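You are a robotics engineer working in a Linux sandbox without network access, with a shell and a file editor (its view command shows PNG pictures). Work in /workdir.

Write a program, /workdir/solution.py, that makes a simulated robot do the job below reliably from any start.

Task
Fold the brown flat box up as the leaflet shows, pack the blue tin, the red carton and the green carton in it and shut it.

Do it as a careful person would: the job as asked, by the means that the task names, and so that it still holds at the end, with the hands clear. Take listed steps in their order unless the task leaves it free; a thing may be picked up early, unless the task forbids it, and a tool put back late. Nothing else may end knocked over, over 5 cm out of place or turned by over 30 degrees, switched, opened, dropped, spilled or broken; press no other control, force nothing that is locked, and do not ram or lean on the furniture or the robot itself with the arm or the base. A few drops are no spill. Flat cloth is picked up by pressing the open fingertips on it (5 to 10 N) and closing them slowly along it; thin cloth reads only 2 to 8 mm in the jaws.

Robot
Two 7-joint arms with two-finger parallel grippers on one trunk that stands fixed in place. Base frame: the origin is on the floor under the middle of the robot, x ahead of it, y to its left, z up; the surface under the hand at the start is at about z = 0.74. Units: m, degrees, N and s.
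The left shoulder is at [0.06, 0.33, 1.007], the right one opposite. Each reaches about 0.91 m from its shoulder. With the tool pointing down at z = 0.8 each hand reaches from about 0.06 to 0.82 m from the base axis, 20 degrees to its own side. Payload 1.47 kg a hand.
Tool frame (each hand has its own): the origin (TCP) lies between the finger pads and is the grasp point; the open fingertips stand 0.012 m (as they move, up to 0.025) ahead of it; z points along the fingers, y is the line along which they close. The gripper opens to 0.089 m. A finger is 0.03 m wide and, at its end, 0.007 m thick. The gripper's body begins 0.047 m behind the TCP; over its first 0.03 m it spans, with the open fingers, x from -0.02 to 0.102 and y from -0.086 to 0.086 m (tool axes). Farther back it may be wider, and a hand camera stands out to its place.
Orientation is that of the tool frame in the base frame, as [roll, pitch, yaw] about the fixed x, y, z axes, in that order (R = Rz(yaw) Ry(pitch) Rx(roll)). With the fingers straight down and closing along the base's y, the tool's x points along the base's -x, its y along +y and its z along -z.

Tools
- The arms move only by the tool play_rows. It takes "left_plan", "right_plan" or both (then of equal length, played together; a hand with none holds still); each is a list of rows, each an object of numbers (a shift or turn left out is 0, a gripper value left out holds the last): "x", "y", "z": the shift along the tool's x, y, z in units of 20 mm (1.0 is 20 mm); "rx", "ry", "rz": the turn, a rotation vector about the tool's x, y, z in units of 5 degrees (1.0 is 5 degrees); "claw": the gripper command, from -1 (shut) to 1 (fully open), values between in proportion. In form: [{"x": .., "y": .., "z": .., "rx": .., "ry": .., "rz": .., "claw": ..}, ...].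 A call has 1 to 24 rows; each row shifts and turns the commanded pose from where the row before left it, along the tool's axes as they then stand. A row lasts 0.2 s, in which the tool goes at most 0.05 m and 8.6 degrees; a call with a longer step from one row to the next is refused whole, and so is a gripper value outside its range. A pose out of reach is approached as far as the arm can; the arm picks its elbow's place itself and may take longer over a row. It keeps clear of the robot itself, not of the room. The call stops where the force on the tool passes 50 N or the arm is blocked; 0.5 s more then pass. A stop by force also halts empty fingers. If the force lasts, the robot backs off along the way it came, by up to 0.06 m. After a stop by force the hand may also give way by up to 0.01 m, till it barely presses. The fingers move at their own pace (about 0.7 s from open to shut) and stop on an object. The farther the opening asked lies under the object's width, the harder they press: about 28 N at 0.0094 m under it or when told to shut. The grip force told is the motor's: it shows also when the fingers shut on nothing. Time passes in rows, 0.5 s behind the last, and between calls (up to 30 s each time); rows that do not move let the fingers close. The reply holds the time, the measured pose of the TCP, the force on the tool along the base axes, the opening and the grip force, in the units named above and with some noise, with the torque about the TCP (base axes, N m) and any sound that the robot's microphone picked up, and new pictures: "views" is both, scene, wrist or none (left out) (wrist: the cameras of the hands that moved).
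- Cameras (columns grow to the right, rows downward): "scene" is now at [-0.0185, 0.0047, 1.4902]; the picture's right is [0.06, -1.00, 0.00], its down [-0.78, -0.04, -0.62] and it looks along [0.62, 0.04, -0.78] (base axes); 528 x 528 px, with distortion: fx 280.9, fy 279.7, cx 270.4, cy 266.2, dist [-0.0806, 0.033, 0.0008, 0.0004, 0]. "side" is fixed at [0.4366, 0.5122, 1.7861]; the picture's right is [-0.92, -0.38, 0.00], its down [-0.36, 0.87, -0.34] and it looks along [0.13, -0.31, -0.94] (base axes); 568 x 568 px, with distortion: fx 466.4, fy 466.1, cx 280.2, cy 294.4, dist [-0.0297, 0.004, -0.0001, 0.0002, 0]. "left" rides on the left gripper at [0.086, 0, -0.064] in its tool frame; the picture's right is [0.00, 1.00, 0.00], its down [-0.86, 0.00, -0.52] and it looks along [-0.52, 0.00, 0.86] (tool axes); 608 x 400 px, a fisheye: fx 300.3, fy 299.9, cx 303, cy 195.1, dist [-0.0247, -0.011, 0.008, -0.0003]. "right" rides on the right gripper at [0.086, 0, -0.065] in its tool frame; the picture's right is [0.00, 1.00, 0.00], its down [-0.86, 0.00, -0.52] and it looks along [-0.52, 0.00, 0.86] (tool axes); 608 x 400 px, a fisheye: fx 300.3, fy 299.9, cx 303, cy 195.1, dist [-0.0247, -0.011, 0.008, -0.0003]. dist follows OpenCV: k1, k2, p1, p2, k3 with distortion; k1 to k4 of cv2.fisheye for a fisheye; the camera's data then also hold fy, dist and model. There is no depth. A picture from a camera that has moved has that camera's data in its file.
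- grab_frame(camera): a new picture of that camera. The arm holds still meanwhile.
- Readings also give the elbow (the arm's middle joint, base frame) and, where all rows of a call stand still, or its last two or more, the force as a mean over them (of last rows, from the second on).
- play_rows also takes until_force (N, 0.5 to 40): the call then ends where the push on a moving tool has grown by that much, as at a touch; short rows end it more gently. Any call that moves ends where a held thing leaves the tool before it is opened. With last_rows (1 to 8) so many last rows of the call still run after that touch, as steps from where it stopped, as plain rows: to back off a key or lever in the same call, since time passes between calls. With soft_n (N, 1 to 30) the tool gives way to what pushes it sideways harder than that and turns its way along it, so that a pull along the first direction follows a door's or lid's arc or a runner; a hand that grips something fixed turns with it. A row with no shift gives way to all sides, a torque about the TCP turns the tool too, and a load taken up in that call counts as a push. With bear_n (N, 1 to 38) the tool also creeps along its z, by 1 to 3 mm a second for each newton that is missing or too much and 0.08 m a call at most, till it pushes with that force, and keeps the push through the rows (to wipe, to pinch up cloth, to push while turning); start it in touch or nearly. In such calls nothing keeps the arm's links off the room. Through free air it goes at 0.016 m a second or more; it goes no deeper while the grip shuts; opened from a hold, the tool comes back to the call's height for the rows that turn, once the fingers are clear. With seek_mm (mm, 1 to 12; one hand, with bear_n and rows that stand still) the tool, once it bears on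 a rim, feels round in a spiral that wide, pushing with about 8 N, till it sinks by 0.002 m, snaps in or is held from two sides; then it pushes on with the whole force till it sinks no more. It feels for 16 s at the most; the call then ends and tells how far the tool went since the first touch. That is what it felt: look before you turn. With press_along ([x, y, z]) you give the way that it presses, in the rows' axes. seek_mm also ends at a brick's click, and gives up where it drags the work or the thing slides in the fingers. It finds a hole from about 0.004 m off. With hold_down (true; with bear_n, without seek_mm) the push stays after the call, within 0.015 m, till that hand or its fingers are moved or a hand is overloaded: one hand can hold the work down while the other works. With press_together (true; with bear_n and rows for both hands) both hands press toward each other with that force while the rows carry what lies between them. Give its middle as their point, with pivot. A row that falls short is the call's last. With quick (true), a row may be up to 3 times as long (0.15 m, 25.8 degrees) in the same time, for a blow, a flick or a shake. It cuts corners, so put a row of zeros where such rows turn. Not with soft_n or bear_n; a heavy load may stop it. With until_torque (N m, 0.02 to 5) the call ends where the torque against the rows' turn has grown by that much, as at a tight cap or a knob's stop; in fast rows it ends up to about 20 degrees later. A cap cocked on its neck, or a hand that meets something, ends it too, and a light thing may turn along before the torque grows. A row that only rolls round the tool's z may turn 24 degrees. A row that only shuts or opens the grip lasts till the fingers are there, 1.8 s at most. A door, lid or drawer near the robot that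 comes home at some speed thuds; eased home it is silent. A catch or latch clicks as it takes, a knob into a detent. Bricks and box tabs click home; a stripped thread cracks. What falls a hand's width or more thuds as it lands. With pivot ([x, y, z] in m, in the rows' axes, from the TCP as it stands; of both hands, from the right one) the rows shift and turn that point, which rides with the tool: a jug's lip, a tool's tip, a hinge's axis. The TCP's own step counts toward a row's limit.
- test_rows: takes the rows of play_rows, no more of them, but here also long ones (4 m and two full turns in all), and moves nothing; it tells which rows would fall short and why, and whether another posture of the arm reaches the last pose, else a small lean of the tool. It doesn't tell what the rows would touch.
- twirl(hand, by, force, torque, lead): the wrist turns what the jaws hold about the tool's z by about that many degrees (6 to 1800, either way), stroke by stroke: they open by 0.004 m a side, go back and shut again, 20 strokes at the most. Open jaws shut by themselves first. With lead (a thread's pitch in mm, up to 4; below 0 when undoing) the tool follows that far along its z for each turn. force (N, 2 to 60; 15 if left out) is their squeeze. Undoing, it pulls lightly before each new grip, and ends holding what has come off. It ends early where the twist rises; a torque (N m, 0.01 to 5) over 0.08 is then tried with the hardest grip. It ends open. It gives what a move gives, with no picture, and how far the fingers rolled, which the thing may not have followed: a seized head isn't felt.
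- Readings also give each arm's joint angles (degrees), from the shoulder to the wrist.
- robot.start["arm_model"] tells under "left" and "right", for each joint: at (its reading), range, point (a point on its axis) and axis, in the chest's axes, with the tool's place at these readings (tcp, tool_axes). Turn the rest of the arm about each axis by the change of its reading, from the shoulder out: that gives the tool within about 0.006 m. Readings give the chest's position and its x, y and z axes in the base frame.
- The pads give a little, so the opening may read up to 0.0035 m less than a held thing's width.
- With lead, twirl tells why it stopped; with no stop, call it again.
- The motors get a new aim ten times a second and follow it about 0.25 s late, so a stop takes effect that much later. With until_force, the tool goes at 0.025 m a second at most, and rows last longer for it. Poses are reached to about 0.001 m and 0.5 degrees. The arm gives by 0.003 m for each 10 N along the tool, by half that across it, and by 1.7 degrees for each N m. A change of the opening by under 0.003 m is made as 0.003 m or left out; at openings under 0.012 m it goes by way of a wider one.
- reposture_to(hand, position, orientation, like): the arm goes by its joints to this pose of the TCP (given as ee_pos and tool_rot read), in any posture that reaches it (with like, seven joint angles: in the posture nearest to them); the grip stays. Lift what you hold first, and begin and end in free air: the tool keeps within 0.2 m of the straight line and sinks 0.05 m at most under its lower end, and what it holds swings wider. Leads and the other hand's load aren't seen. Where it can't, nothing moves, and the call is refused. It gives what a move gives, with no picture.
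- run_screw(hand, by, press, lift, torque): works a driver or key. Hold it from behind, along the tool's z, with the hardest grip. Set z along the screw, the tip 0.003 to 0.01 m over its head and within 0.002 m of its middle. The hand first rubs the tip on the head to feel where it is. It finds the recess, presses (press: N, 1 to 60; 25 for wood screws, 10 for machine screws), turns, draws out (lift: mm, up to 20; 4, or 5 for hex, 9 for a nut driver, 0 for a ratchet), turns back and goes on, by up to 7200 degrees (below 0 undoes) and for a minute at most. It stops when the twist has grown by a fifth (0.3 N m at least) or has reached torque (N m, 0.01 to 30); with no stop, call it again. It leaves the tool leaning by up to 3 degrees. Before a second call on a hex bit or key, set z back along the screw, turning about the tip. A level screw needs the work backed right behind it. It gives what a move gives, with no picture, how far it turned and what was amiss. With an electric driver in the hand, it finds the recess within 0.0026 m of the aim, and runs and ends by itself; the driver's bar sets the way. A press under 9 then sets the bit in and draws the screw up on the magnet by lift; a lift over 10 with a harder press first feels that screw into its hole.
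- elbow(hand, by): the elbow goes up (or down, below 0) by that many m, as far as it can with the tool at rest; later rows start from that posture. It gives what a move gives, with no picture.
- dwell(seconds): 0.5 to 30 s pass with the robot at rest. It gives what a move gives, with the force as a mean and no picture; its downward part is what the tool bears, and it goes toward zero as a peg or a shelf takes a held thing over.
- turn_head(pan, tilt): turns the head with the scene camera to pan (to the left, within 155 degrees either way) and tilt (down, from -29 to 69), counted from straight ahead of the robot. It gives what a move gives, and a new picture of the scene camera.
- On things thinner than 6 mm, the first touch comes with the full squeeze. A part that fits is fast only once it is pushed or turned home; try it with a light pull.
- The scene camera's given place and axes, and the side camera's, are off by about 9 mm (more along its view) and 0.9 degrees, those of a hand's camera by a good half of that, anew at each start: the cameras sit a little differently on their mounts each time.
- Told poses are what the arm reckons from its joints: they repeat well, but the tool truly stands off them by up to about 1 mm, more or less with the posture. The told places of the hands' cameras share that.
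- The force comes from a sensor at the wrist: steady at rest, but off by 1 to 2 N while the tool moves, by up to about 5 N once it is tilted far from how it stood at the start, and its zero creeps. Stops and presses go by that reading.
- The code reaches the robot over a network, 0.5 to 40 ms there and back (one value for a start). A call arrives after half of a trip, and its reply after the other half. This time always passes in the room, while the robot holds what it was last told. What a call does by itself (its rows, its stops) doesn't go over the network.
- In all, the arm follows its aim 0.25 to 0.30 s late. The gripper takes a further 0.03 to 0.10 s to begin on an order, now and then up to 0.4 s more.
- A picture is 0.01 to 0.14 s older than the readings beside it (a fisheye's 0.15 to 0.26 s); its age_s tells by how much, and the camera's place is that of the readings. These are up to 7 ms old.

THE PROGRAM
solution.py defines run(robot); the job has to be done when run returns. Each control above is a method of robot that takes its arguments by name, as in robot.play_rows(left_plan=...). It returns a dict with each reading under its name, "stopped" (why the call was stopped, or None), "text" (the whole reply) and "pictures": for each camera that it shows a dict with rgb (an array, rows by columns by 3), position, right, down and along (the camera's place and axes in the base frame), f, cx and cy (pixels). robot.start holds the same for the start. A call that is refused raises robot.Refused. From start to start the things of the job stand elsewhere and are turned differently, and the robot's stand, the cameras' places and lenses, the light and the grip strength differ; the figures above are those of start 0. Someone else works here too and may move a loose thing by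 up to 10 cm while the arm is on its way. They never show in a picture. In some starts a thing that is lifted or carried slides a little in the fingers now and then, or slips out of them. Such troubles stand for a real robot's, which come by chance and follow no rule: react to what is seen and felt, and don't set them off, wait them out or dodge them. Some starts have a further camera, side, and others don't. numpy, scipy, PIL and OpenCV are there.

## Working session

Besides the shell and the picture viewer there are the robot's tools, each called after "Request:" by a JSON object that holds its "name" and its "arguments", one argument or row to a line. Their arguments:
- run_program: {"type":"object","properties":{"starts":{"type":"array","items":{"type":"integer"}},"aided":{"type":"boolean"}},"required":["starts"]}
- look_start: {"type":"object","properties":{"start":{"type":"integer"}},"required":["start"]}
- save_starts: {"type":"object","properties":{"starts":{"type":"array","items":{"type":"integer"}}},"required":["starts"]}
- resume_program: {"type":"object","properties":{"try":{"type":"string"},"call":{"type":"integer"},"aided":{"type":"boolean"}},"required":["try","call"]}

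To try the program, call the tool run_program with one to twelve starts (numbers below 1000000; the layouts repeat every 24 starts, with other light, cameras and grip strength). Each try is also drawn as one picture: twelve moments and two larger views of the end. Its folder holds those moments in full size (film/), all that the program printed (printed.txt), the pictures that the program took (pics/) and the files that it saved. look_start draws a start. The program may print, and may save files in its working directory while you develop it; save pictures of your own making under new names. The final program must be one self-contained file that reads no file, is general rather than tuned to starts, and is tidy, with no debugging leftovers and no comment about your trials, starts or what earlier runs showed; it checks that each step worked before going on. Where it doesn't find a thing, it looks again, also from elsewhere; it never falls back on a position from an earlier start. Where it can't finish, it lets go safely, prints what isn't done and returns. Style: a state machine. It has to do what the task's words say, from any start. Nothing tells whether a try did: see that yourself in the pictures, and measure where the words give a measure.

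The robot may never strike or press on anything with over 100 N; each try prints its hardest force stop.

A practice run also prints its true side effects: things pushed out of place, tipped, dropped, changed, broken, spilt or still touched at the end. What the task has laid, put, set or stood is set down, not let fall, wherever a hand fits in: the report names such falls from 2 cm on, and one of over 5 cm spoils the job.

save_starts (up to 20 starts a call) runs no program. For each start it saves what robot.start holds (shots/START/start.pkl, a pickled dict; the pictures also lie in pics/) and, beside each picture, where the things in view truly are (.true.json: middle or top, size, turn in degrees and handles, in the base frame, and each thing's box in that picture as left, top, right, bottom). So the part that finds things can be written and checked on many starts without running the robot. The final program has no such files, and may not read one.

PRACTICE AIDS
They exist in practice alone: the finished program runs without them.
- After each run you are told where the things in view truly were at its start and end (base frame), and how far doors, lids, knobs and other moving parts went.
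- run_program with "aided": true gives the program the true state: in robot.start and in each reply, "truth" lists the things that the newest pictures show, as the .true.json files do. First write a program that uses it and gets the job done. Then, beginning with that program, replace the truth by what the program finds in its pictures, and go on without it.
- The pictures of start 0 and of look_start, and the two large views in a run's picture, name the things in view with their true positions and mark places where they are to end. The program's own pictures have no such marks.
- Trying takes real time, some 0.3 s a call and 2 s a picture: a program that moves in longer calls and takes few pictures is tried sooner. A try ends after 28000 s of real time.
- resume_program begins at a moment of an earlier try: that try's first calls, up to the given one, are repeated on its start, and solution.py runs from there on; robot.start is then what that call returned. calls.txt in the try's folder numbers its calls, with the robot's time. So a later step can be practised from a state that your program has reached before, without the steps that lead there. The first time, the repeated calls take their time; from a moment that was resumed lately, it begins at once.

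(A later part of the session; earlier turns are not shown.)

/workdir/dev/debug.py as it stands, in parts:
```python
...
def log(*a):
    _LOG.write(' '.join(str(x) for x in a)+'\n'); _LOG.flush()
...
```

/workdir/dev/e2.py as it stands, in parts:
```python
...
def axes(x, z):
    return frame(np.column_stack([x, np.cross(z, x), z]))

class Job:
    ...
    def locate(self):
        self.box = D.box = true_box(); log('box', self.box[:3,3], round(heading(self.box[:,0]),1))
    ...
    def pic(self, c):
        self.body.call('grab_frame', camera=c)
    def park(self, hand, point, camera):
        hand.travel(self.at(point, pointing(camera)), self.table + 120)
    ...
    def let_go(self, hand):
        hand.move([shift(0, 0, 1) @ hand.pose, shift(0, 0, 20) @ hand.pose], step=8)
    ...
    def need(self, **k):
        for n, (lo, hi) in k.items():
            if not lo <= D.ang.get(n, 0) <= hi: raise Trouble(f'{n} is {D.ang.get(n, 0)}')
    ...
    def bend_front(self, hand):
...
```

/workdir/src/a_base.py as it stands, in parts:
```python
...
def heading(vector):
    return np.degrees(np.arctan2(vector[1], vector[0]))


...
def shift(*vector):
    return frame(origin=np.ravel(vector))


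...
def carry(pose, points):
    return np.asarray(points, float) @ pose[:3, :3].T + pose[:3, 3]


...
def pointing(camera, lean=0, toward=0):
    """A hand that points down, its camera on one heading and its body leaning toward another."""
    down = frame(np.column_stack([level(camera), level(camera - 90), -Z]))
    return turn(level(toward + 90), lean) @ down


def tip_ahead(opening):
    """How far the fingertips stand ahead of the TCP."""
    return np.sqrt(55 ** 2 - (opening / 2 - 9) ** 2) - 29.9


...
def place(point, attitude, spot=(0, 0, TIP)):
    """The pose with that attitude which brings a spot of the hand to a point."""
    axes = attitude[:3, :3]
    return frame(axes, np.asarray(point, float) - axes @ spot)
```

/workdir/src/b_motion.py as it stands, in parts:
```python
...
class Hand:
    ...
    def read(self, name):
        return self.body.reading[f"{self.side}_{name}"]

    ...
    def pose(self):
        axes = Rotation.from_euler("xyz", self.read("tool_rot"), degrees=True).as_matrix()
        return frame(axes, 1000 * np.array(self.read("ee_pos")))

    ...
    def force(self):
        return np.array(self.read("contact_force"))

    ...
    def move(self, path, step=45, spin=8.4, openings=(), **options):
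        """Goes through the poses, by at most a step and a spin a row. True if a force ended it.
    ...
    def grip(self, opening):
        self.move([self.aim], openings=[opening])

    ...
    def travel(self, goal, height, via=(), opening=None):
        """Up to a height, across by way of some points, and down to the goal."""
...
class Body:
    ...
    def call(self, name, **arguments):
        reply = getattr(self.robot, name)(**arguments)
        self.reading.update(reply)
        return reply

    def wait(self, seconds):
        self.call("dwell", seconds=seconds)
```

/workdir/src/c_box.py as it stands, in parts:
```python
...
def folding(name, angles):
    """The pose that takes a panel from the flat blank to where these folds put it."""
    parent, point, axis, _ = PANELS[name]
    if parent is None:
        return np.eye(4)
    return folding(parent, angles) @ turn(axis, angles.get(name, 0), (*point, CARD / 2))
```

```bash
cd /workdir && cat dev/debug.py dev/e2.py && diff dev/e2.py dev/e3.py
```

```text
# ---- development only
import time, sys
np.set_printoptions(precision=1, suppress=True, linewidth=220)
_T0=time.time(); _LOG=open('log.txt','w')
def log(*a):
    _LOG.write(' '.join(str(x) for x in a)+'\n'); _LOG.flush()
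SHORT={'left side':'LS','right side':'RS','left front ear':'LFE','right front ear':'RFE','left back ear':'LBE','right back ear':'RBE','front wall':'FW','wall top':'WT','inner wall':'IW','back wall':'BW','lid':'LID','left lid wing':'LW','right lid wing':'RW','lid flap':'FL'}
class D: box=np.eye(4); T={}; ang={}; n=0
def true_box():
    T=D.T; P=[];Q=[]
    for k,p in (('left side',(-101.5,0)),('right side',(101.5,0)),('front wall',(0,-81.6)),('back wall',(0,81.6))):
        if 'brown flat box '+k in T: P.append(p); Q.append(np.array(T['brown flat box '+k]['pivot'][:2])*1000)
    b=T['brown flat box']; P.append((0,0)); Q.append(np.array(b['centre'][:2])*1000)
    P=np.array(P,float);Q=np.array(Q); p=P-P.mean(0); q=Q-Q.mean(0)
    yaw=np.degrees(np.arctan2((p[:,0]*q[:,1]-p[:,1]*q[:,0]).sum(),(p*q).sum())) if len(P)>2 else b['yaw']
    R=turn(Z,yaw); return shift(*(Q.mean(0)-R[:2,:2]@P.mean(0)),740)@R
def note_truth(r):
    if 'truth' not in r: return ''
    D.T={t['name']:t for t in r['truth']}; out=''
    for k,v in SHORT.items():
        t=D.T.get('brown flat box '+k)
        if t and abs(t['now']-D.ang.get(v,0))>0.9: D.ang[v]=t['now']; out+=f" {v}={t['now']:.0f}"
    if 'brown flat box' in D.T:
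        d=np.linalg.inv(D.box)@true_box(); b=D.T['brown flat box']
        out+=f" box{d[:2,3]} {heading(d[:,0]):.1f}"+(f" tilt{b['tilt']}" if b['tilt'] else '')+(f" z{b['centre'][2]}" if b['centre'][2]>.7425 else '')
    return out
_call=Body.call
def _logged(self,name,**a):
    r=_call(self,name,**a); D.n+=1
    s=f"{D.n} {sys._getframe(2).f_code.co_name[:6]}/{sys._getframe(3).f_code.co_name[:8]} t{self.reading['time']:.0f}"
    if name=='grab_frame': s+=' pic '+a['camera']
    else:
        I=np.linalg.inv(D.box)
        for h in (self.left,self.right):
            F=I[:3,:3]@h.force
            if h.side+'_plan' in a or np.linalg.norm(F)>2.5 or name=='dwell':
                s+=f" {h.side[0].upper() if h.side+'_plan' in a else h.side[0]}{carry(I@h.pose,(0,0,tip_ahead(h.opening)))} F{F}"+(f" w{h.opening:.1f}" if h.opening>.8 else '')
    extra=[l for l in r['text'].split('\n') if l and not l.startswith(('time','left_','right_','chest','head','stopped','left joints','right joints')) and name!='grab_frame']
    log(s.replace('  ',' ').replace('[ ','['),('TOUCH' if 'until_force' in a else r['stopped']) if r.get('stopped') else '',extra or '','|'+note_truth(r))
    return r
Body.call=_logged

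_init=Body.__init__
def _init2(self,robot):
    robot.start.setdefault('arm_model',{'left':{'point':[[0.06,0.33,0]]},'right':{'point':[[0.06,-0.33,0]]}})
    robot.start.setdefault('chest position',[0,0,1.007])
    _init(self,robot)
Body.__init__=_init2


def lid_frame(back, lid=0):
    return shift(0, HINGE_Y, 1.5) @ turn(X, back) @ shift(0, WALL, 0) @ turn(X, lid)

def axes(x, z):
    return frame(np.column_stack([x, np.cross(z, x), z]))

class Job:
    def __init__(self, robot):
        self.body = Body(robot); self.L, self.R = self.body.left, self.body.right
        note_truth(robot.start); self.locate()
        self.table = 740
    def locate(self):
        self.box = D.box = true_box(); log('box', self.box[:3,3], round(heading(self.box[:,0]),1))
    def at(self, point, attitude, spot=(0, 0, TIP)):
        return self.box @ place(point, attitude, spot)
    def pic(self, c):
        self.body.call('grab_frame', camera=c)
    def park(self, hand, point, camera):
        hand.travel(self.at(point, pointing(camera)), self.table + 120)
    def hold(self, hand, spot, attitude, force, brace=(0, 0), z=3):
        hand.travel(self.at((*spot, z + 12), attitude), self.table + 120, opening=0)
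        if not hand.move([self.at((*spot, z - 7), attitude)], step=3, until_force=3):
            raise Trouble('no floor')
        want = self.box[:3, :3] @ (*brace, force)
        hand.move([shift(0, 0, -0.35 * force) @ hand.aim], step=5)
        for _ in range(3):
            error = hand.force - want
            if np.linalg.norm(error) < 1.5 + 0.1 * force: break
            hand.move([shift(error * (0.45, 0.45, 0.5)) @ hand.aim], step=5)
    def let_go(self, hand):
        hand.move([shift(0, 0, 1) @ hand.pose, shift(0, 0, 20) @ hand.pose], step=8)
    def raise_panel(self, hand, out, hinge, length, along, camera, squeeze, first, top):
        att = pointing(camera); out = level(out)
        spot = (-FINGER * np.sign(level(camera) @ out), 0, TIP)
        def at(d, z): return self.at(out * (hinge + d) + along + z * Z, att, spot)
        hand.travel(at(length + 5, 6), self.table + 110, opening=0)
        zero = hand.force[2]
        for z in (-2, -4, -6):
            hand.move([at(length + 5, z)], step=4)
            if hand.force[2] - zero > 1: break
        z0 = hand.pose[2, 3] - TIP - self.table + 0.3
        def arc(a): return at((length - squeeze) * cos(a), z0 + (length - squeeze / 2) * sin(a))
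        hand.move([arc(0)], step=4)
        hand.move([arc(a) for a in np.linspace(0, first, 12)[1:]])
        z = 0.8 + (length - squeeze / 2) * sin(first)
        hand.move([at(length * cos(first) + 8, z), at(length + 5, z), at(length + 5, 3)], step=max(8, length / 8))
        def push(a): return at(length * cos(a) + 1.5 * sin(a) - 2 * cos(a), np.clip(length * sin(a) - 10, 3, top))
        hand.move([push(a) for a in range(10, 91, 5)], step=20)
    def fold_side(self, hand, s, y0, y1):
        att, spot = pointing(180), (FINGER * s, 0, TIP)
        self.raise_panel(hand, 90 - 90 * s, HINGE_X, WALL, y0 * Y, 180, 11, 55, 36)
        def at(x, y, z): return self.at((s * x, y, z), att, spot)
        def over(a): return at(HINGE_X + 38 * cos(a) + 1.5 * sin(a), y1, 1.5 + 38 * sin(a) - 1.5 * cos(a))
        hand.move([at(103, y1, 36)] + [over(a) for a in (100, 110, 120, 130, 139)], step=15)
        self.body.wait(6)
        hand.move([over(a) for a in (120, 105, 90)] + [at(125, y1, 38)])
    def drag(self, hand, target):
        grip = place((-HINGE_X, 0, 20), pointing(90))
        hand.travel(self.box @ shift(-4, 0, 0) @ grip, self.table + 110, opening=45)
        hand.grip(0)
        self.locate()
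        hand.move([target @ np.linalg.inv(self.box) @ hand.aim], step=15, spin=4)
        hand.grip(40)
        self.locate()
    def fold_ear(self, hand, s, e, camera, lean):
        att = turn(Y, 5 * s) @ pointing(camera, lean, 90 * e)
        def at(a, back=0):
            d = np.array([-s * sin(a), e * cos(a), 0]); n = np.array([s * cos(a), e * sin(a), 0])
            m = np.clip(3 * n @ att[:3, :3], -1, 1)
            return self.at(np.array([s * 104, e * 78.2, 20]) + 38 * d + (1.5 + back) * n, att, (-15 * m[0], -11 * m[1], TIP - 5))
        hand.travel(at(0, 24), self.table + 90, opening=0)
        hand.move([at(a) for a in (0, 15, 30, 45, 60, 75, 90, 105, 120, 135, 145)])
        self.body.wait(5)
        hand.move([at(a) for a in (130, 110, 90, 70)])
    def need(self, **k):
        for n, (lo, hi) in k.items():
            if not lo <= D.ang.get(n, 0) <= hi: raise Trouble(f'{n} is {D.ang.get(n, 0)}')
    def raise_front(self, hand):
        self.raise_panel(hand, -90, HINGE_Y, 102, 0 * X, -90, 8, 42, 82)
        def at(y, z): return self.at((0, y, z), pointing(-90), (-FINGER, 0, TIP))
        hand.move([at(-120, 82), at(-175, 90)], step=15)
        self.need(FW=(30, 60))
    def bend_front(self, hand):
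        def at(f, b, back=0):
            iw = min(0.87 * b, 100)
            return self.box @ folding('inner wall', {'front wall': f, 'wall top': b - iw, 'inner wall': iw}) @ place((0, -156 - back, 1.5), axes(X, Y))
        hand.travel(at(40, 0, 40), self.table + 110, opening=50)
        hand.move([at(40, 0)], step=15)
        hand.grip(0)
        hand.move([at(40 - b * 0.34, b) for b in range(8, 61, 10)])
        hand.move([at(40 - b * 0.34, b) for b in range(70, 121, 10)])
        self.body.wait(5)
        hand.move([at((120 - b) * 0.8, b) for b in range(112, 63, -8)])
        hand.grip(30)
        hand.move([at(44, 64, 45)], step=15)
    def roll_front(self, hand):
        L = self.L
        self.body.call('play_rows', left_plan=[{}] * 5, bear_n=24, hold_down=True, press_along=(-L.pose[2, :3]).tolist())
        def jaws(*k):
            span = np.subtract(k[2:], k[:2]); w = np.linalg.norm(span)
            return self.at((0, *k[:2]), pointing(0, heading(span), -90), (0, w / 2, tip_ahead(w))), w
        hand.travel(jaws(-170, 25, -126, 101)[0], self.table + 100, opening=88)
        hand.move([jaws(-125, 20, -81, 96)[0]], step=10)
        hand.move([jaws(-82, 27, -38, 103)[0]], step=6)
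        keys = np.array([(-82, 27, -38, 103), (-82, 27, -49, 78)])
        path, ws = zip(*[jaws(*k) for k in np.linspace(*keys, 8)[1:]])
        hand.move(list(path), step=2, spin=3, openings=ws)
        def go(goal, w=None):
            for _ in range(3):
                try: return hand.move([goal], step=5, spin=5, openings=[w])
                except Trouble as e: log('again')
        for k in [(-82, 22, -50, 58), (-82, 20, -54, 40), (-82.5, 20, -60, 28), (-83, 19, -67, 20)]:
            goal, w = jaws(*k)
            go(shift(0, 0, -4) @ goal)
            go(hand.aim, w)
            log('   goal', carry(np.linalg.inv(self.box) @ goal, (0, 0, tip_ahead(w))), round(w))
        self.let_go(self.L)
        go(jaws(-83, 17, -70, 17)[0])
        go(hand.aim, 0)
        go(shift(0, 0, -6) @ hand.aim)
        self.pic('left')
        go(hand.aim, 18)
        go(jaws(-83, 8, -73, 8)[0])
        go(hand.aim, 0)
        go(shift(0, 0, -4) @ hand.aim)
        go(hand.aim, 18)
        go(shift(0, 0, 4) @ hand.aim)
        self.need(WT=(70, 110), IW=(70,110))
        hand.grip(0)
    def raise_back(self, hand):
        self.raise_panel(hand, 90, HINGE_Y, 241, 0 * X, 90, 5, 35, 227)
        def at(y, z): return self.at((0, y, z), pointing(90), (-FINGER, 0, TIP))
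        hand.move([at(50, 222)], step=15)
        self.body.wait(4)
        hand.move([at(82, 227), at(150, 215), at(215, 185), at(290, 160)], step=20)
    def fold_wing(self, hand, s):
        b0, l0 = D.T['brown flat box back wall']['now'], D.T['brown flat box lid']['now']
        def at(phi, back=0):
            k = np.clip((phi - 70) / 55, 0, 1); m = np.clip(phi / 60, 0, 1); tau = 6 + 29 * k
            w = s * X * cos(phi) + Z * sin(phi); z = -(Y * cos(tau) + w * sin(tau))
            lid = lid_frame(b0 + m * (max(b0, 52) - b0), l0)
            return self.box @ lid @ place(s * 97.2 * X + (27 + 5 * k) * w + (122 - 8 * k + back) * Y, axes(Y * sin(tau) - w * cos(tau), z))
        hand.travel(at(0, 50), self.table + 250, opening=60)
        hand.move([at(0)], step=15)
        hand.grip(0)
        hand.move([at(p) for p in range(7, 71, 7)])
        hand.move([at(p) for p in range(75, 137, 5)])
        self.body.wait(6)
        hand.move([at(p) for p in range(128, 75, -7)])
        hand.grip(30)
        hand.move([at(79, 60)], step=15)
    def fold_flap(self, hand):
        b0, l0 = D.T['brown flat box back wall']['now'], D.T['brown flat box lid']['now']
        def at(phi, b, back=0):
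            f = Y * cos(phi) + Z * sin(phi)
            return self.box @ lid_frame(b, l0) @ place(153 * Y + (16 + back) * f + 55 * X, axes(X, -f))
        hand.travel(at(0, b0, 45), self.table + 250, opening=60)
        hand.move([at(0, b0)], step=15)
        hand.grip(0)
        def low(phi): return max(10 - l0, b0 - phi / 2)
        hand.move([at(p, low(p)) for p in range(7, 92, 7)])
        hand.move([at(p, low(p)) for p in range(95, 144, 6)])
        self.body.wait(6)
        hand.move([at(p, low(143) + (143 - p) * 0.3) for p in range(136, 83, -7)])
        hand.grip(30)
        hand.move([at(87, low(143) + 17, 60)], step=15)
    def pack(self, hand, name, xy):
        t = D.G[name]; w, h = 1000 * t['size'][1], 1000 * t['size'][2]
        cam = wrap(2 * t['yaw']) / 2
        top = np.array(t['centre']) * 1000 + Z * h / 2
        pick = place(top - 11 * Z, pointing(cam), (0, 0, tip_ahead(w)))
        hand.travel(shift(0, 0, 25) @ pick, self.table + 100, opening=w + 16)
        hand.move([pick], step=10)
        hand.grip(w - 7)
        put = self.at((*xy, 3 + h - 11), pointing(0), (0, 0, tip_ahead(w)))
        hand.travel(shift(0, 0, 5) @ put, self.table + 85)
        hand.move([shift(0, 0, -3) @ put], step=3, until_force=2)
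        hand.grip(w + 5)
        hand.move([shift(0, 0, 60) @ put], step=20)
    def shut(self, L, R):
        R.grip(0)
        att = pointing(-90, 35, -90); edge = (-FINGER, 0, TIP)
        R.travel(self.at((0, -69, 72), att, edge), self.table + 120)
        R.move([self.at((0, -69, 52), att, edge)], step=3, until_force=3)
        R.move([shift(0, 0, -4) @ R.aim])
        att = pointing(90, 25, 90)
        def at(y, z): return self.at((0, y, z), att, edge)
        L.travel(at(300, 35), self.table + 230, opening=0)
        L.move([at(200, 100), at(83, 140)], step=15)
        def arc(t, u): return at(HINGE_Y - u * sin(t) + 1.5 * cos(t), 49.5 + u * cos(t) + 1.5 * sin(t))
        L.move([arc(t, 90) for t in range(5, 31, 5)])
        L.move([arc(t, 90) for t in range(35, 61, 5)])
        self.pic('right')
        L.move([arc(t, 90) for t in range(63, 73, 3)])
        L.move([arc(t, 90) for t in range(75, 82, 3)])
        L.move([arc(t, 90) for t in (84,)])
        self.pic('right')
        R.move([self.box @ shift(0, -30, 25) @ np.linalg.inv(self.box) @ R.aim], step=10)
        L.move([arc(t, 90) for t in (87, 90)])
        L.move([shift(0, 0, -6) @ L.aim], step=2)
        self.body.wait(8)
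        self.let_go(L)
        self.body.wait(5)
        self.pic('right'); self.pic('left')


STEPS = """
j.hold(L, (30, 15), pointing(-45, 25, 45), 32, (2, 0))
j.fold_side(R, -1, 10, -35); j.let_go(L); j.park(L, (60, 220, 130), 0)
j.drag(R, shift(440, 210, 740) @ turn(Z, 4))
j.hold(R, (-25, -25), pointing(-85, 20, 230), 32, (-2, 0))
j.fold_side(L, 1, -25, 35); j.locate(); j.need(RS=(70, 90))
j.fold_ear(L, 1, 1, 90, 15); j.fold_ear(L, -1, 1, 0, 33)
j.park(L, (0, 160, 120), 60); j.let_go(R); j.park(R, (-100, -170, 120), 0); j.locate()
j.hold(L, (0, 45), pointing(-30, 25, 90), 26, (0, 2))
j.fold_ear(R, 1, -1, -90, 15); j.fold_ear(R, -1, -1, -90, 15); j.locate()
j.raise_front(R)
j.bend_front(R)
j.roll_front(R)
j.park(L, (0, 260, 120), 60); j.locate(); R.move([shift(440, 105, 740) @ np.linalg.inv(j.box) @ R.aim], step=15, spin=4); j.locate()
j.pic('scene'); j.raise_back(L)
j.fold_wing(L, -1)
j.fold_wing(L, 1)
j.fold_flap(L); j.park(L, (0, 300, 230), 60)
R.grip(30); R.move([shift(0, 0, 70) @ R.aim]); j.locate()
j.pack(R, 'blue tin', (0, 36)); j.pack(R, 'red carton', (-36, -31)); j.pack(R, 'green carton', (52, -31)); j.locate()
j.shut(L, R)
""".strip().split('\n')
FIRST = 11
def run(robot):
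    j = Job(robot); L, R = j.L, j.R
    for h in (L, R):
        if h.force[2] > 10: h.aim = shift(0, 0, -0.55 * h.force[2]) @ h.pose
    D.G = {'blue tin': dict(centre=[0.43, -0.228, 0.7555], size=[0.124, 0.056, 0.019], yaw=-11), 'red carton': dict(centre=[0.449, -0.146, 0.756], size=[0.096, 0.046, 0.02], yaw=-16), 'green carton': dict(centre=[0.467, -0.07, 0.755], size=[0.062, 0.042, 0.018], yaw=-16)}
    try:
        for i, s in list(enumerate(STEPS))[FIRST:]:
            log('== step', i, s[:40]); exec(s)
            if np.linalg.norm(true_box()[:2, 3] - j.box[:2, 3]) > 25: raise Trouble('box moved')
    except Exception as e:
        log('TROUBLE', repr(e), L.read('joint angles'), R.read('joint angles'))
    log(D.ang, round(time.time() - _T0))
210,229c210,213
< j.hold(L, (30, 15), pointing(-45, 25, 45), 32, (2, 0))
< j.fold_side(R, -1, 10, -35); j.let_go(L); j.park(L, (60, 220, 130), 0)
< j.drag(R, shift(440, 210, 740) @ turn(Z, 4))
< j.hold(R, (-25, -25), pointing(-85, 20, 230), 32, (-2, 0))
< j.fold_side(L, 1, -25, 35); j.locate(); j.need(RS=(70, 90))
< j.fold_ear(L, 1, 1, 90, 15); j.fold_ear(L, -1, 1, 0, 33)
< j.park(L, (0, 160, 120), 60); j.let_go(R); j.park(R, (-100, -170, 120), 0); j.locate()
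< j.hold(L, (0, 45), pointing(-30, 25, 90), 26, (0, 2))
< j.fold_ear(R, 1, -1, -90, 15); j.fold_ear(R, -1, -1, -90, 15); j.locate()
< j.raise_front(R)
< j.bend_front(R)
< j.roll_front(R)
< j.park(L, (0, 260, 120), 60); j.locate(); R.move([shift(440, 105, 740) @ np.linalg.inv(j.box) @ R.aim], step=15, spin=4); j.locate()
< j.pic('scene'); j.raise_back(L)
< j.fold_wing(L, -1)
< j.fold_wing(L, 1)
< j.fold_flap(L); j.park(L, (0, 300, 230), 60)
< R.grip(30); R.move([shift(0, 0, 70) @ R.aim]); j.locate()
< j.pack(R, 'blue tin', (0, 36)); j.pack(R, 'red carton', (-36, -31)); j.pack(R, 'green carton', (52, -31)); j.locate()
< j.shut(L, R)
---
> R.move([shift(0, 0, 62) @ R.aim], step=15); j.body.wait(2); j.pic('left'); j.locate(); R.grip(0)
> R.move([j.at((0, -78 - 48 * cos(D.ang.get('FW', 90)), 62), pointing(0))])
> for z in (55, 50, 45, 41, 38): R.move([j.at((0, -78, z), pointing(0))], step=3)
> j.pic('left'); R.move([j.at((0, -78, 70), pointing(0))], step=8); j.body.wait(2); j.pic('left')
231c215
< FIRST = 11
---
> FIRST = 0
239c223
<             log('== step', i, s[:40]); exec(s)
---
>             log('== step', i, s[:40]); exec(s, globals(), locals())
```

Request:
{"name": "resume_program", "arguments": {
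  "try": "021_start16",
  "call": 105,
  "aided": true
}}

```text
start 16: the program ran to its end; ended at 248 s after 14 calls; force stops 0; side effects: parcel is still touched; parcel front is still touched; parcel inner is still touched; picture: runs/022_start16/film.png
truly, at the start (base frame, m): brown flat box middle [0.449, 0.211, 0.741], turned 0.0 degrees; blue tin middle [0.43, -0.228, 0.755], turned -11.0 degrees; brown flat box inside top [0.449, 0.213, 0.743], turned 0.0 degrees; red carton middle [0.449, -0.146, 0.756], turned -16.0 degrees; green carton middle [0.467, -0.07, 0.755], turned -16.0 degrees; goods board middle [0.448, -0.152, 0.743], turned -13.0 degrees; brown flat box left side middle [0.323, 0.211, 0.741], turned to 0.0 degrees (shut 90.0, open 0.0); brown flat box front wall middle [0.449, 0.105, 0.741], turned to -0.0 degrees (shut 90.0, open 0.0); brown flat box back wall middle [0.449, 0.317, 0.741], turned to -0.0 degrees (shut 90.0, open 0.0); brown flat box wall top middle [0.449, 0.078, 0.741], turned to -0.0 degrees (shut 90.0, open 0.0); brown flat box left front ear middle [0.323, 0.104, 0.741], turned to -0.0 degrees (shut 90.0, open 0.0); brown flat box left back ear middle [0.324, 0.316, 0.741], turned to 0.0 degrees (shut 90.0, open 0.0); brown flat box inner wall middle [0.449, 0.051, 0.741], turned to 0.0 degrees (shut 90.0, open 0.0); brown flat box right side middle [0.575, 0.211, 0.741], turned to 0.0 degrees (shut 90.0, open 0.0); brown flat box right front ear middle [0.574, 0.103, 0.741], turned to -0.0 degrees (shut 90.0, open 0.0); brown flat box right back ear middle [0.574, 0.316, 0.741], turned to 0.0 degrees (shut 90.0, open 0.0)
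truly, at the end (base frame, m): brown flat box middle [0.44, 0.194, 0.782], turned 4.0 degrees; blue tin middle [0.43, -0.228, 0.755], turned -11.0 degrees; brown flat box inside top [0.44, 0.196, 0.783], turned 4.0 degrees; red carton middle [0.449, -0.146, 0.756], turned -16.0 degrees; green carton middle [0.467, -0.07, 0.755], turned -16.0 degrees; brown flat box inner wall middle [0.444, 0.13, 0.826], turned to 121.0 degrees (shut 90.0, open 0.0); brown flat box front wall middle [0.445, 0.12, 0.823], turned to 90.1 degrees (shut 90.0, open 0.0); brown flat box wall top middle [0.444, 0.128, 0.848], turned to 49.3 degrees (shut 90.0, open 0.0); brown flat box back wall middle [0.433, 0.298, 0.761], turned to 4.2 degrees (shut 90.0, open 0.0); brown flat box left back ear middle [0.359, 0.275, 0.788], turned to 81.7 degrees (shut 90.0, open 0.0); brown flat box right front ear middle [0.518, 0.128, 0.824], turned to 89.7 degrees (shut 90.0, open 0.0); brown flat box right back ear middle [0.51, 0.285, 0.789], turned to 80.6 degrees (shut 90.0, open 0.0); brown flat box left side middle [0.337, 0.193, 0.805], turned to 87.8 degrees (shut 90.0, open 0.0); brown flat box right side middle [0.542, 0.206, 0.806], turned to 87.8 degrees (shut 90.0, open 0.0); brown flat box lid middle [0.427, 0.397, 0.751], turned to 3.7 degrees (shut 90.0, open 0.0); brown flat box left lid wing middle [0.311, 0.393, 0.75], turned to 0.0 degrees (shut 90.0, open 0.0)
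truly, parts that move: brown flat box left side turns from 90 (shut) to 0 (open) degrees: 0 at the start, 0 to 87.8 on the way, 87.8 at the end; brown flat box front wall turns from 90 (shut) to 0 (open) degrees: -0 at the start, -0 to 90.7 on the way, 90.1 at the end; brown flat box back wall turns from 90 (shut) to 0 (open) degrees: -0 at the start, -1.1 to 6.8 on the way, 4.2 at the end; brown flat box wall top turns from 90 (shut) to 0 (open) degrees: -0 at the start, -0 to 59.1 on the way, 49.3 at the end; brown flat box left front ear turns from 90 (shut) to 0 (open) degrees: -0 at the start, -0 to 99.3 on the way, 89.7 at the end; brown flat box left back ear turns from 90 (shut) to 0 (open) degrees: 0 at the start, 0 to 82 on the way, 81.7 at the end; brown flat box inner wall turns from 90 (shut) to 0 (open) degrees: 0 at the start, 0 to 124.9 on the way, 121 at the end; brown flat box right side turns from 90 (shut) to 0 (open) degrees: 0 at the start, 0 to 87.8 on the way, 87.8 at the end
```

```bash
cd /workdir && ./L; ./L 021 | tail -30; ls runs/022_start16 runs/022_start16/pics | head -50
```

```text
## /workdir/runs/022_start16
box [440.6 206.  740. ] 3.9
== step 0 R.move([shift(0, 0, 62) @ R.aim], step=1
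1 <modul/run t235 R[0.5 -73.1 70.2] F[0.  0.5 -1.2] w19.2   | WT=47 BW=7 LID=6 box[-0.4 -5.2] 0.0 tilt16 z0.781
2 <modul/run t237 l[-5.8 50.4 28.4] F[0. 0.5 0.5] r[0.6 -73.3 69.9] F[0.1 -0. -1. ] w19.2   | box[-0.2 -5.2] 0.1 tilt16 z0.781
3 <modul/run t237 pic left   | box[-0.2 -5.2] 0.1 tilt16 z0.781
box [440.8 200.8 740. ] 4.0
4 grip/<module> t239 l[-4.7 56.8 30.1] F[-0.6 2.8 5.2] R[0.9 -69.4 68. ] F[0.5 -2.5 -5.6] w16.8   | WT=48 IW=121 BW=5 LID=5 box[0.9 1.1] -0.0 tilt14 z0.781
== step 1 R.move([j.at((0, -78 - 48 * cos(D.ang.ge
5 <modul/run t240 l[-5.2 54.3 30.1] F[-0.5 -1.5 4.9] R[-0.1 -76.8 59.9] F[0.3 2. -5.4] w14.7   | WT=50 IW=122 BW=3 LID=3 box[-0.1 -4.2] -0.3 tilt10 z0.777
== step 2 for z in (55, 50, 45, 41, 38): R.move([j
6 <modul/run t241 l[-5.5 55.8 29.1] F[0.4 1.1 2.6] R[0.4 -77.7 53.2] F[-0.3 -0.7 -3.2] w13.3   | WT=52 BW=1 LID=2 box[-0.1 -3.6] 0.1 tilt8 z0.773
7 <modul/run t242 l[-6.1 55.7 28.7] F[0.1 1.7 2.1] R[0.6 -77.8 48.6] F[-0.4 -1.5 -2.5] w12.3   | WT=54 box[ 0.  -2.6] 0.3 tilt6 z0.771
8 <modul/run t243 l[-6. 56. 29.2] F[-0.3 2.2 3.7] R[0.4 -79.  41.9] F[0.3 -1.9 -4.4] w10.1   | WT=57 BW=-1 LID=-0 box[ 0.1 -2. ] 0.3 tilt4 z0.768
9 <modul/run t244 l[-6. 55.9 29.2] F[-0.4 1.7 3.3] R[0.5 -78.  38.4] F[0.2 -1.7 -4. ] w9.5   | WT=59 IW=121 box[-0.  -0.4] 0.2 tilt2 z0.766
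10 <modul/run t244 l[-6.2 55.6 28.8] F[0.1 1.4 2.4] R[0.4 -77.4 36.6] F[0. -1.1 -2.9] w9.1   | box[-0.6  0.6] 0.2 tilt2 z0.765
== step 3 j.pic('left'); R.move([j.at((0, -78, 70)
11 <modul/run t244 pic left   | box[-0.6  0.6] 0.2 tilt2 z0.765
12 <modul/run t246 l[-5.2 53.5 31.7] F[-0.8 -2.6 9. ] R[-1.3 -78.  66.8] F[0.2 2.6 -9.4] w15.0   | WT=51 BW=4 LID=4 box[-1.3 -6.7] -0.2 tilt12 z0.781
13 <modul/run t248 l[-5.1 53.7 31.5] F[-0.6 -2.2 7.9] r[-1. -77.5 68.3] F[0.7 2.6 -8.6] w15.7   | WT=49 box[-1.3 -6.5] -0.2 tilt13 z0.782
14 <modul/run t248 pic left   | box[-1.3 -6.5] -0.2 tilt13 z0.782
{'LS': 87.6, 'RS': 87.6, 'LFE': 89.6, 'RFE': 89.6, 'LBE': 81.7, 'RBE': 80.6, 'FW': 89.8, 'WT': 49.3, 'IW': 120.6, 'BW': 3.9, 'LID': 3.5} 132
7 go/roll_fro t211 l[-1.1 45.6 6.3] F[-0.3 0.6 23.5] R[0.4 -66.8 42.3] F[-2.5 -4.2 9. ] w53.2   | WT=2 IW=86 box[ 0.2 -0. ] 0.0
   goal [ -0. -66.  40.] 48
8 go/roll_fro t213 l[-1.1 45.6 6.3] F[-0.4 0.7 23.8] R[0.9 -63.4 38.7] F[0.7 -1.6 1.5] w48.6 stopped in row 3 (right hand): the held thing left the tool; the commanded pose is now the measured one  | LS=80 RS=80 LFE=96 RFE=96 FW=88 WT=5 IW=92 box[ 0.
again
9 go/roll_fro t214 l[-1.1 45.6 6.3] F[-0.3 0.4 23.5] R[0.7 -62.  35.8] F[0.2 4.1 10.8] w50.0   | LS=81 RS=81 LFE=99 RFE=99 FW=91 IW=93 box[ 0.2 -0. ] 0.0
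10 go/roll_fro t215 l[-1.2 45.4 6.3] F[-0.1 0.3 23.4] R[1. -67.8 30.3] F[-1.4 -3.4 8.7] w36.7   | LS=84 RS=84 LFE=89 RFE=89 FW=88 WT=8 IW=114 box[ 0.2 -0. ] 0.0
   goal [ -0. -68.  30.] 34
11 go/roll_fro t217 l[-1.2 45.4 6.3] F[-0.3 0.2 23.6] R[0.7 -66.8 27.2] F[1. 1.4 1.8] w34.7 stopped in row 4 (right hand): the held thing left the tool; the commanded pose is now the measured one  | FW=90 WT=9 IW=119 box[ 0.2 -0. ] 0.0
again
12 go/roll_fro t218 l[-1.2 45.4 6.3] F[-0.2 0.1 23.5] R[0.5 -69.  25.3] F[-0.3 2.2 8.4] w35.3   | WT=12 IW=122 box[ 0.2 -0.2] 0.0
13 go/roll_fro t219 l[-1.2 45.4 6.3] F[-0.2 0.3 23.5] R[0.5 -68.7 24.6] F[0.3 3.3 8.2] w29.7   | LS=85 RS=85 WT=16 IW=123 box[ 0.2 -0.2] 0.0
   goal [ -0.  -71.2  24. ] 24
14 go/roll_fro t220 l[-1.1 45.4 6.3] F[-0.2 -0.1 24. ] R[0.9 -70.4 21.9] F[0.3 4.4 9.1] w24.8   | LS=86 RS=86 WT=26 box[ 0.2 -0.2] 0.0
15 go/roll_fro t221 l[-1.2 45.4 6.3] F[-0.3 0.1 23.7] R[0.8 -72.5 18.9] F[1.9 0.8 0. ] w20.6 stopped in row 1 (right hand): the held thing left the tool; the commanded pose is now the measured one  | WT=33 IW=125 box[ 0.2 -0.2] 0.0
again
16 go/roll_fro t222 l[-1.2 45.4 6.3] F[-0.3 0.1 23.7] R[0.8 -72.9 18.9] F[0.8 1.6 3.7] w19.9   | WT=34 box[ 0.2 -0.2] 0.0
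   goal [ -0.  -75.   19.5] 16
17 let_go/roll_fro t223 L[-6.7 45.3 27.9] F[-0.3 0. -0.2] r[0.9 -73.2 18.5] F[0.1 0.7 4. ] w19.6   | LS=87 RS=87 WT=36 box[-0.  -0.2] 0.0
18 go/roll_fro t224 R[0.1 -75.7 18.3] F[-1.1 0.5 2.4] w18.5   | WT=38 IW=124 box[-0.5 -2. ] 0.1
19 go/roll_fro t226 R[1.2 -77.2 18.4] F[-0.3 -1.4 2.7] w11.5   | FW=91 WT=51 box[ 0.6 -0.2] 0.1
20 go/roll_fro t227 R[1.9 -77.1 17.4] F[-1.4 -3.6 10.3] w9.1   | WT=57 IW=122 box[1.3 1.3] -0.2
21 roll_f/<module> t227 pic left   | box[1.3 1.3] -0.2
22 go/roll_fro t228 R[1.6 -77.  17.6] F[0. 0.7 1.2] w18.9   | WT=46 IW=117 box[ 1.  -3.3] 0.0
23 go/roll_fro t229 R[1.6 -77.7 10. ] F[1.2 -0.7 3.8] w19.2   | IW=120 box[ 1.3 -4.5] -0.0
24 go/roll_fro t230 R[-0.1 -77.9  8. ] F[-0.1 0. -0.1] w9.1   | WT=58 IW=122 box[-0.4  0.4] -0.0 tilt1
25 go/roll_fro t231 R[1.2 -76.9  8.2] F[-1.5 -1.5 6. ] w9.1   | box[0.7 1.4] -0.0 tilt1
26 go/roll_fro t233 R[1.4 -76.6  8.3] F[0.1 1. 1.5] w18.9   | WT=49 IW=117 box[ 0.8 -3.1] 0.0
27 go/roll_fro t233 R[-0. -78.2  8.5] F[0.4 0.1 0.6] w18.9   | box[-0.1 -4.6] -0.2
TROUBLE Trouble('WT is 49.4') [42.2, 5.4, -41.7, 146.9, 50.6, 38.6, -67.5] [82.7, 48.2, -41.2, 92.5, 37.5, 54.0, 24.1]
{'LS': 86.9, 'RS': 86.9, 'LFE': 89.3, 'RFE': 89.3, 'LBE': 82.0, 'RBE': 80.8, 'FW': 90.6, 'WT': 49.4, 'IW': 117.0} 89
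runs/022_start16:
calls.txt
film
film.png
log.txt
pics
printed.txt
solution.py

runs/022_start16/pics:
143_left.json
143_left.png
151_left.json
151_left.png
155_left.json
155_left.png
```

View /workdir/runs/022_start16/film.png

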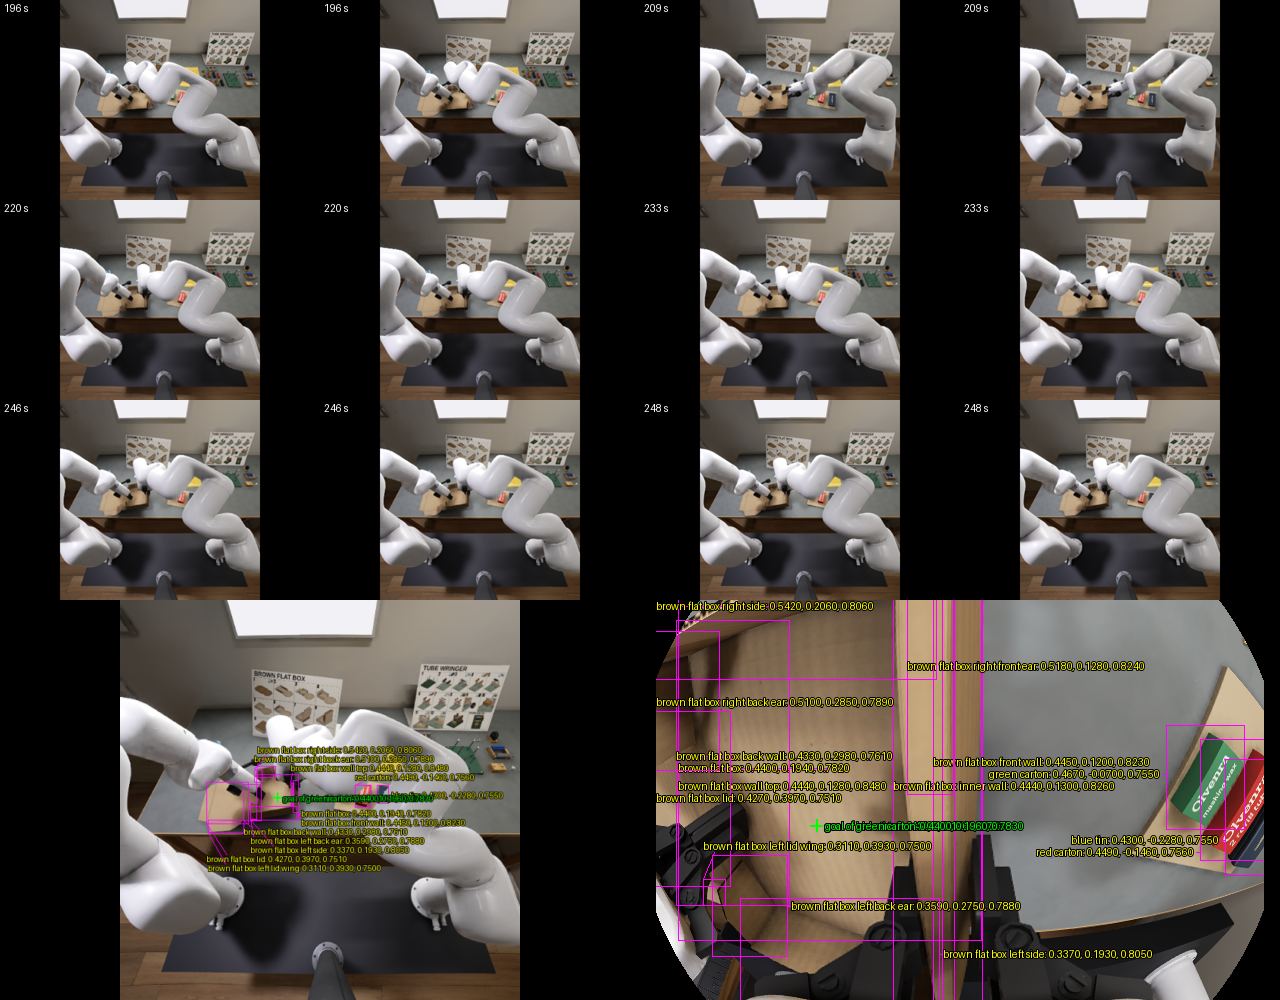

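```bash
cd /workdir
python3 - <<'E'
s=open('dev/e2.py').read()
a=s.index("    def bend_front"); b=s.index("    def raise_back")
new='''    def bend_front(self, hand):
        def at(f, b, tip):
            return self.box @ folding('wall top', {'front wall': f, 'wall top': b}) @ place((0, tip, 1.5), axes(X, Y))
        hand.travel(at(40, 0, -196), self.table + 110, opening=30)
        hand.move([at(40, 0, -127)], step=20)
        hand.grip(0)
        hand.move([at(40 - b * 0.34, b, -127) for b in range(8, 49, 8)])
        hand.move([at(28, 36, -127)])
        hand.grip(12)
        hand.move([at(28, 36, -154)], step=15)
        hand.grip(0)
        hand.move([at(40 - b * 0.34, b, -154) for b in range(44, 81, 9)])
        hand.move([at(40 - b * 0.34, b, -154) for b in range(88, 113, 8)])
        self.body.wait(5)
        hand.move([at((112 - b) * 0.8, b, -154) for b in range(104, 63, -8)])
        hand.grip(30)
        hand.move([at(40, 64, -200)], step=15)
    def roll_front(self, hand):
        L = self.L
        def jaws(*k):
            span = np.subtract(k[2:], k[:2]); w = np.linalg.norm(span)
            return self.at((0, *k[:2]), pointing(0, heading(span), -90), (0, w / 2, tip_ahead(w))), w
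        hand.travel(jaws(-170, 25, -126, 101)[0], self.table + 100, opening=88)
        hand.move([jaws(-125, 20, -81, 96)[0]], step=10)
        hand.move([jaws(-82, 27, -38, 103)[0]], step=6)
        keys = np.array([(-82, 27, -38, 103), (-82, 27, -49, 78)])
        path, ws = zip(*[jaws(*k) for k in np.linspace(*keys, 8)[1:]])
        def go(goal, w=None):
            for _ in range(3):
                try: return hand.move([goal], step=5, spin=5, openings=[w])
                except Trouble as e: log('again')
        hand.move(list(path), step=2, spin=3, openings=ws)
        for k in [(-82, 22, -47, 58), (-82, 20, -48, 40), (-82.5, 20, -56, 28), (-83, 19, -65, 20)]:
            goal, w = jaws(*k)
            go(shift(0, 0, -4) @ goal)
            go(hand.aim, w)
            log('   goal', carry(np.linalg.inv(self.box) @ goal, (0, 0, tip_ahead(w))), round(w))
        go(jaws(-83, 17, -70, 17)[0])
        go(hand.aim, 0)
        self.pic('left')
        go(hand.aim, 25)
        self.need(WT=(70, 110), IW=(70,110))
        hand.grip(0)
'''
s=s[:a]+new+s[b:]
s=s.replace("FIRST = 11","FIRST = 10")
s=s.replace("""        if h.force[2] > 10: h.aim = shift(0, 0, -0.55 * h.force[2]) @ h.pose
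""","""        if h.force[2] > 10: j.body.call('play_rows', **{h.side + '_plan': [{}] * 3}, bear_n=24, hold_down=True, press_along=(-h.pose[2, :3]).tolist())
""")
a=s.index("        want = self.box"); b=s.index("    def let_go")
s=s[:a]+"""        self.body.call('play_rows', **{hand.side + '_plan': [{}] * 4}, bear_n=force, hold_down=True, press_along=(-hand.pose[2, :3]).tolist())
"""+s[b:]
s=s.replace("        hand.move([shift(0, 0, 1) @ hand.pose, shift(0, 0, 20) @ hand.pose], step=8)","        hand.aim = hand.pose\n        hand.move([shift(0, 0, 25) @ hand.pose], step=8)")
s=s.replace("j.park(L, (0, 260, 120), 60); j.locate(); R.move","j.let_go(L); j.park(L, (0, 260, 120), 60); j.locate(); R.move")
open('dev/e2.py','w').write(s)
E
./B e2
```

```text
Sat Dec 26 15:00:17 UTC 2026
```

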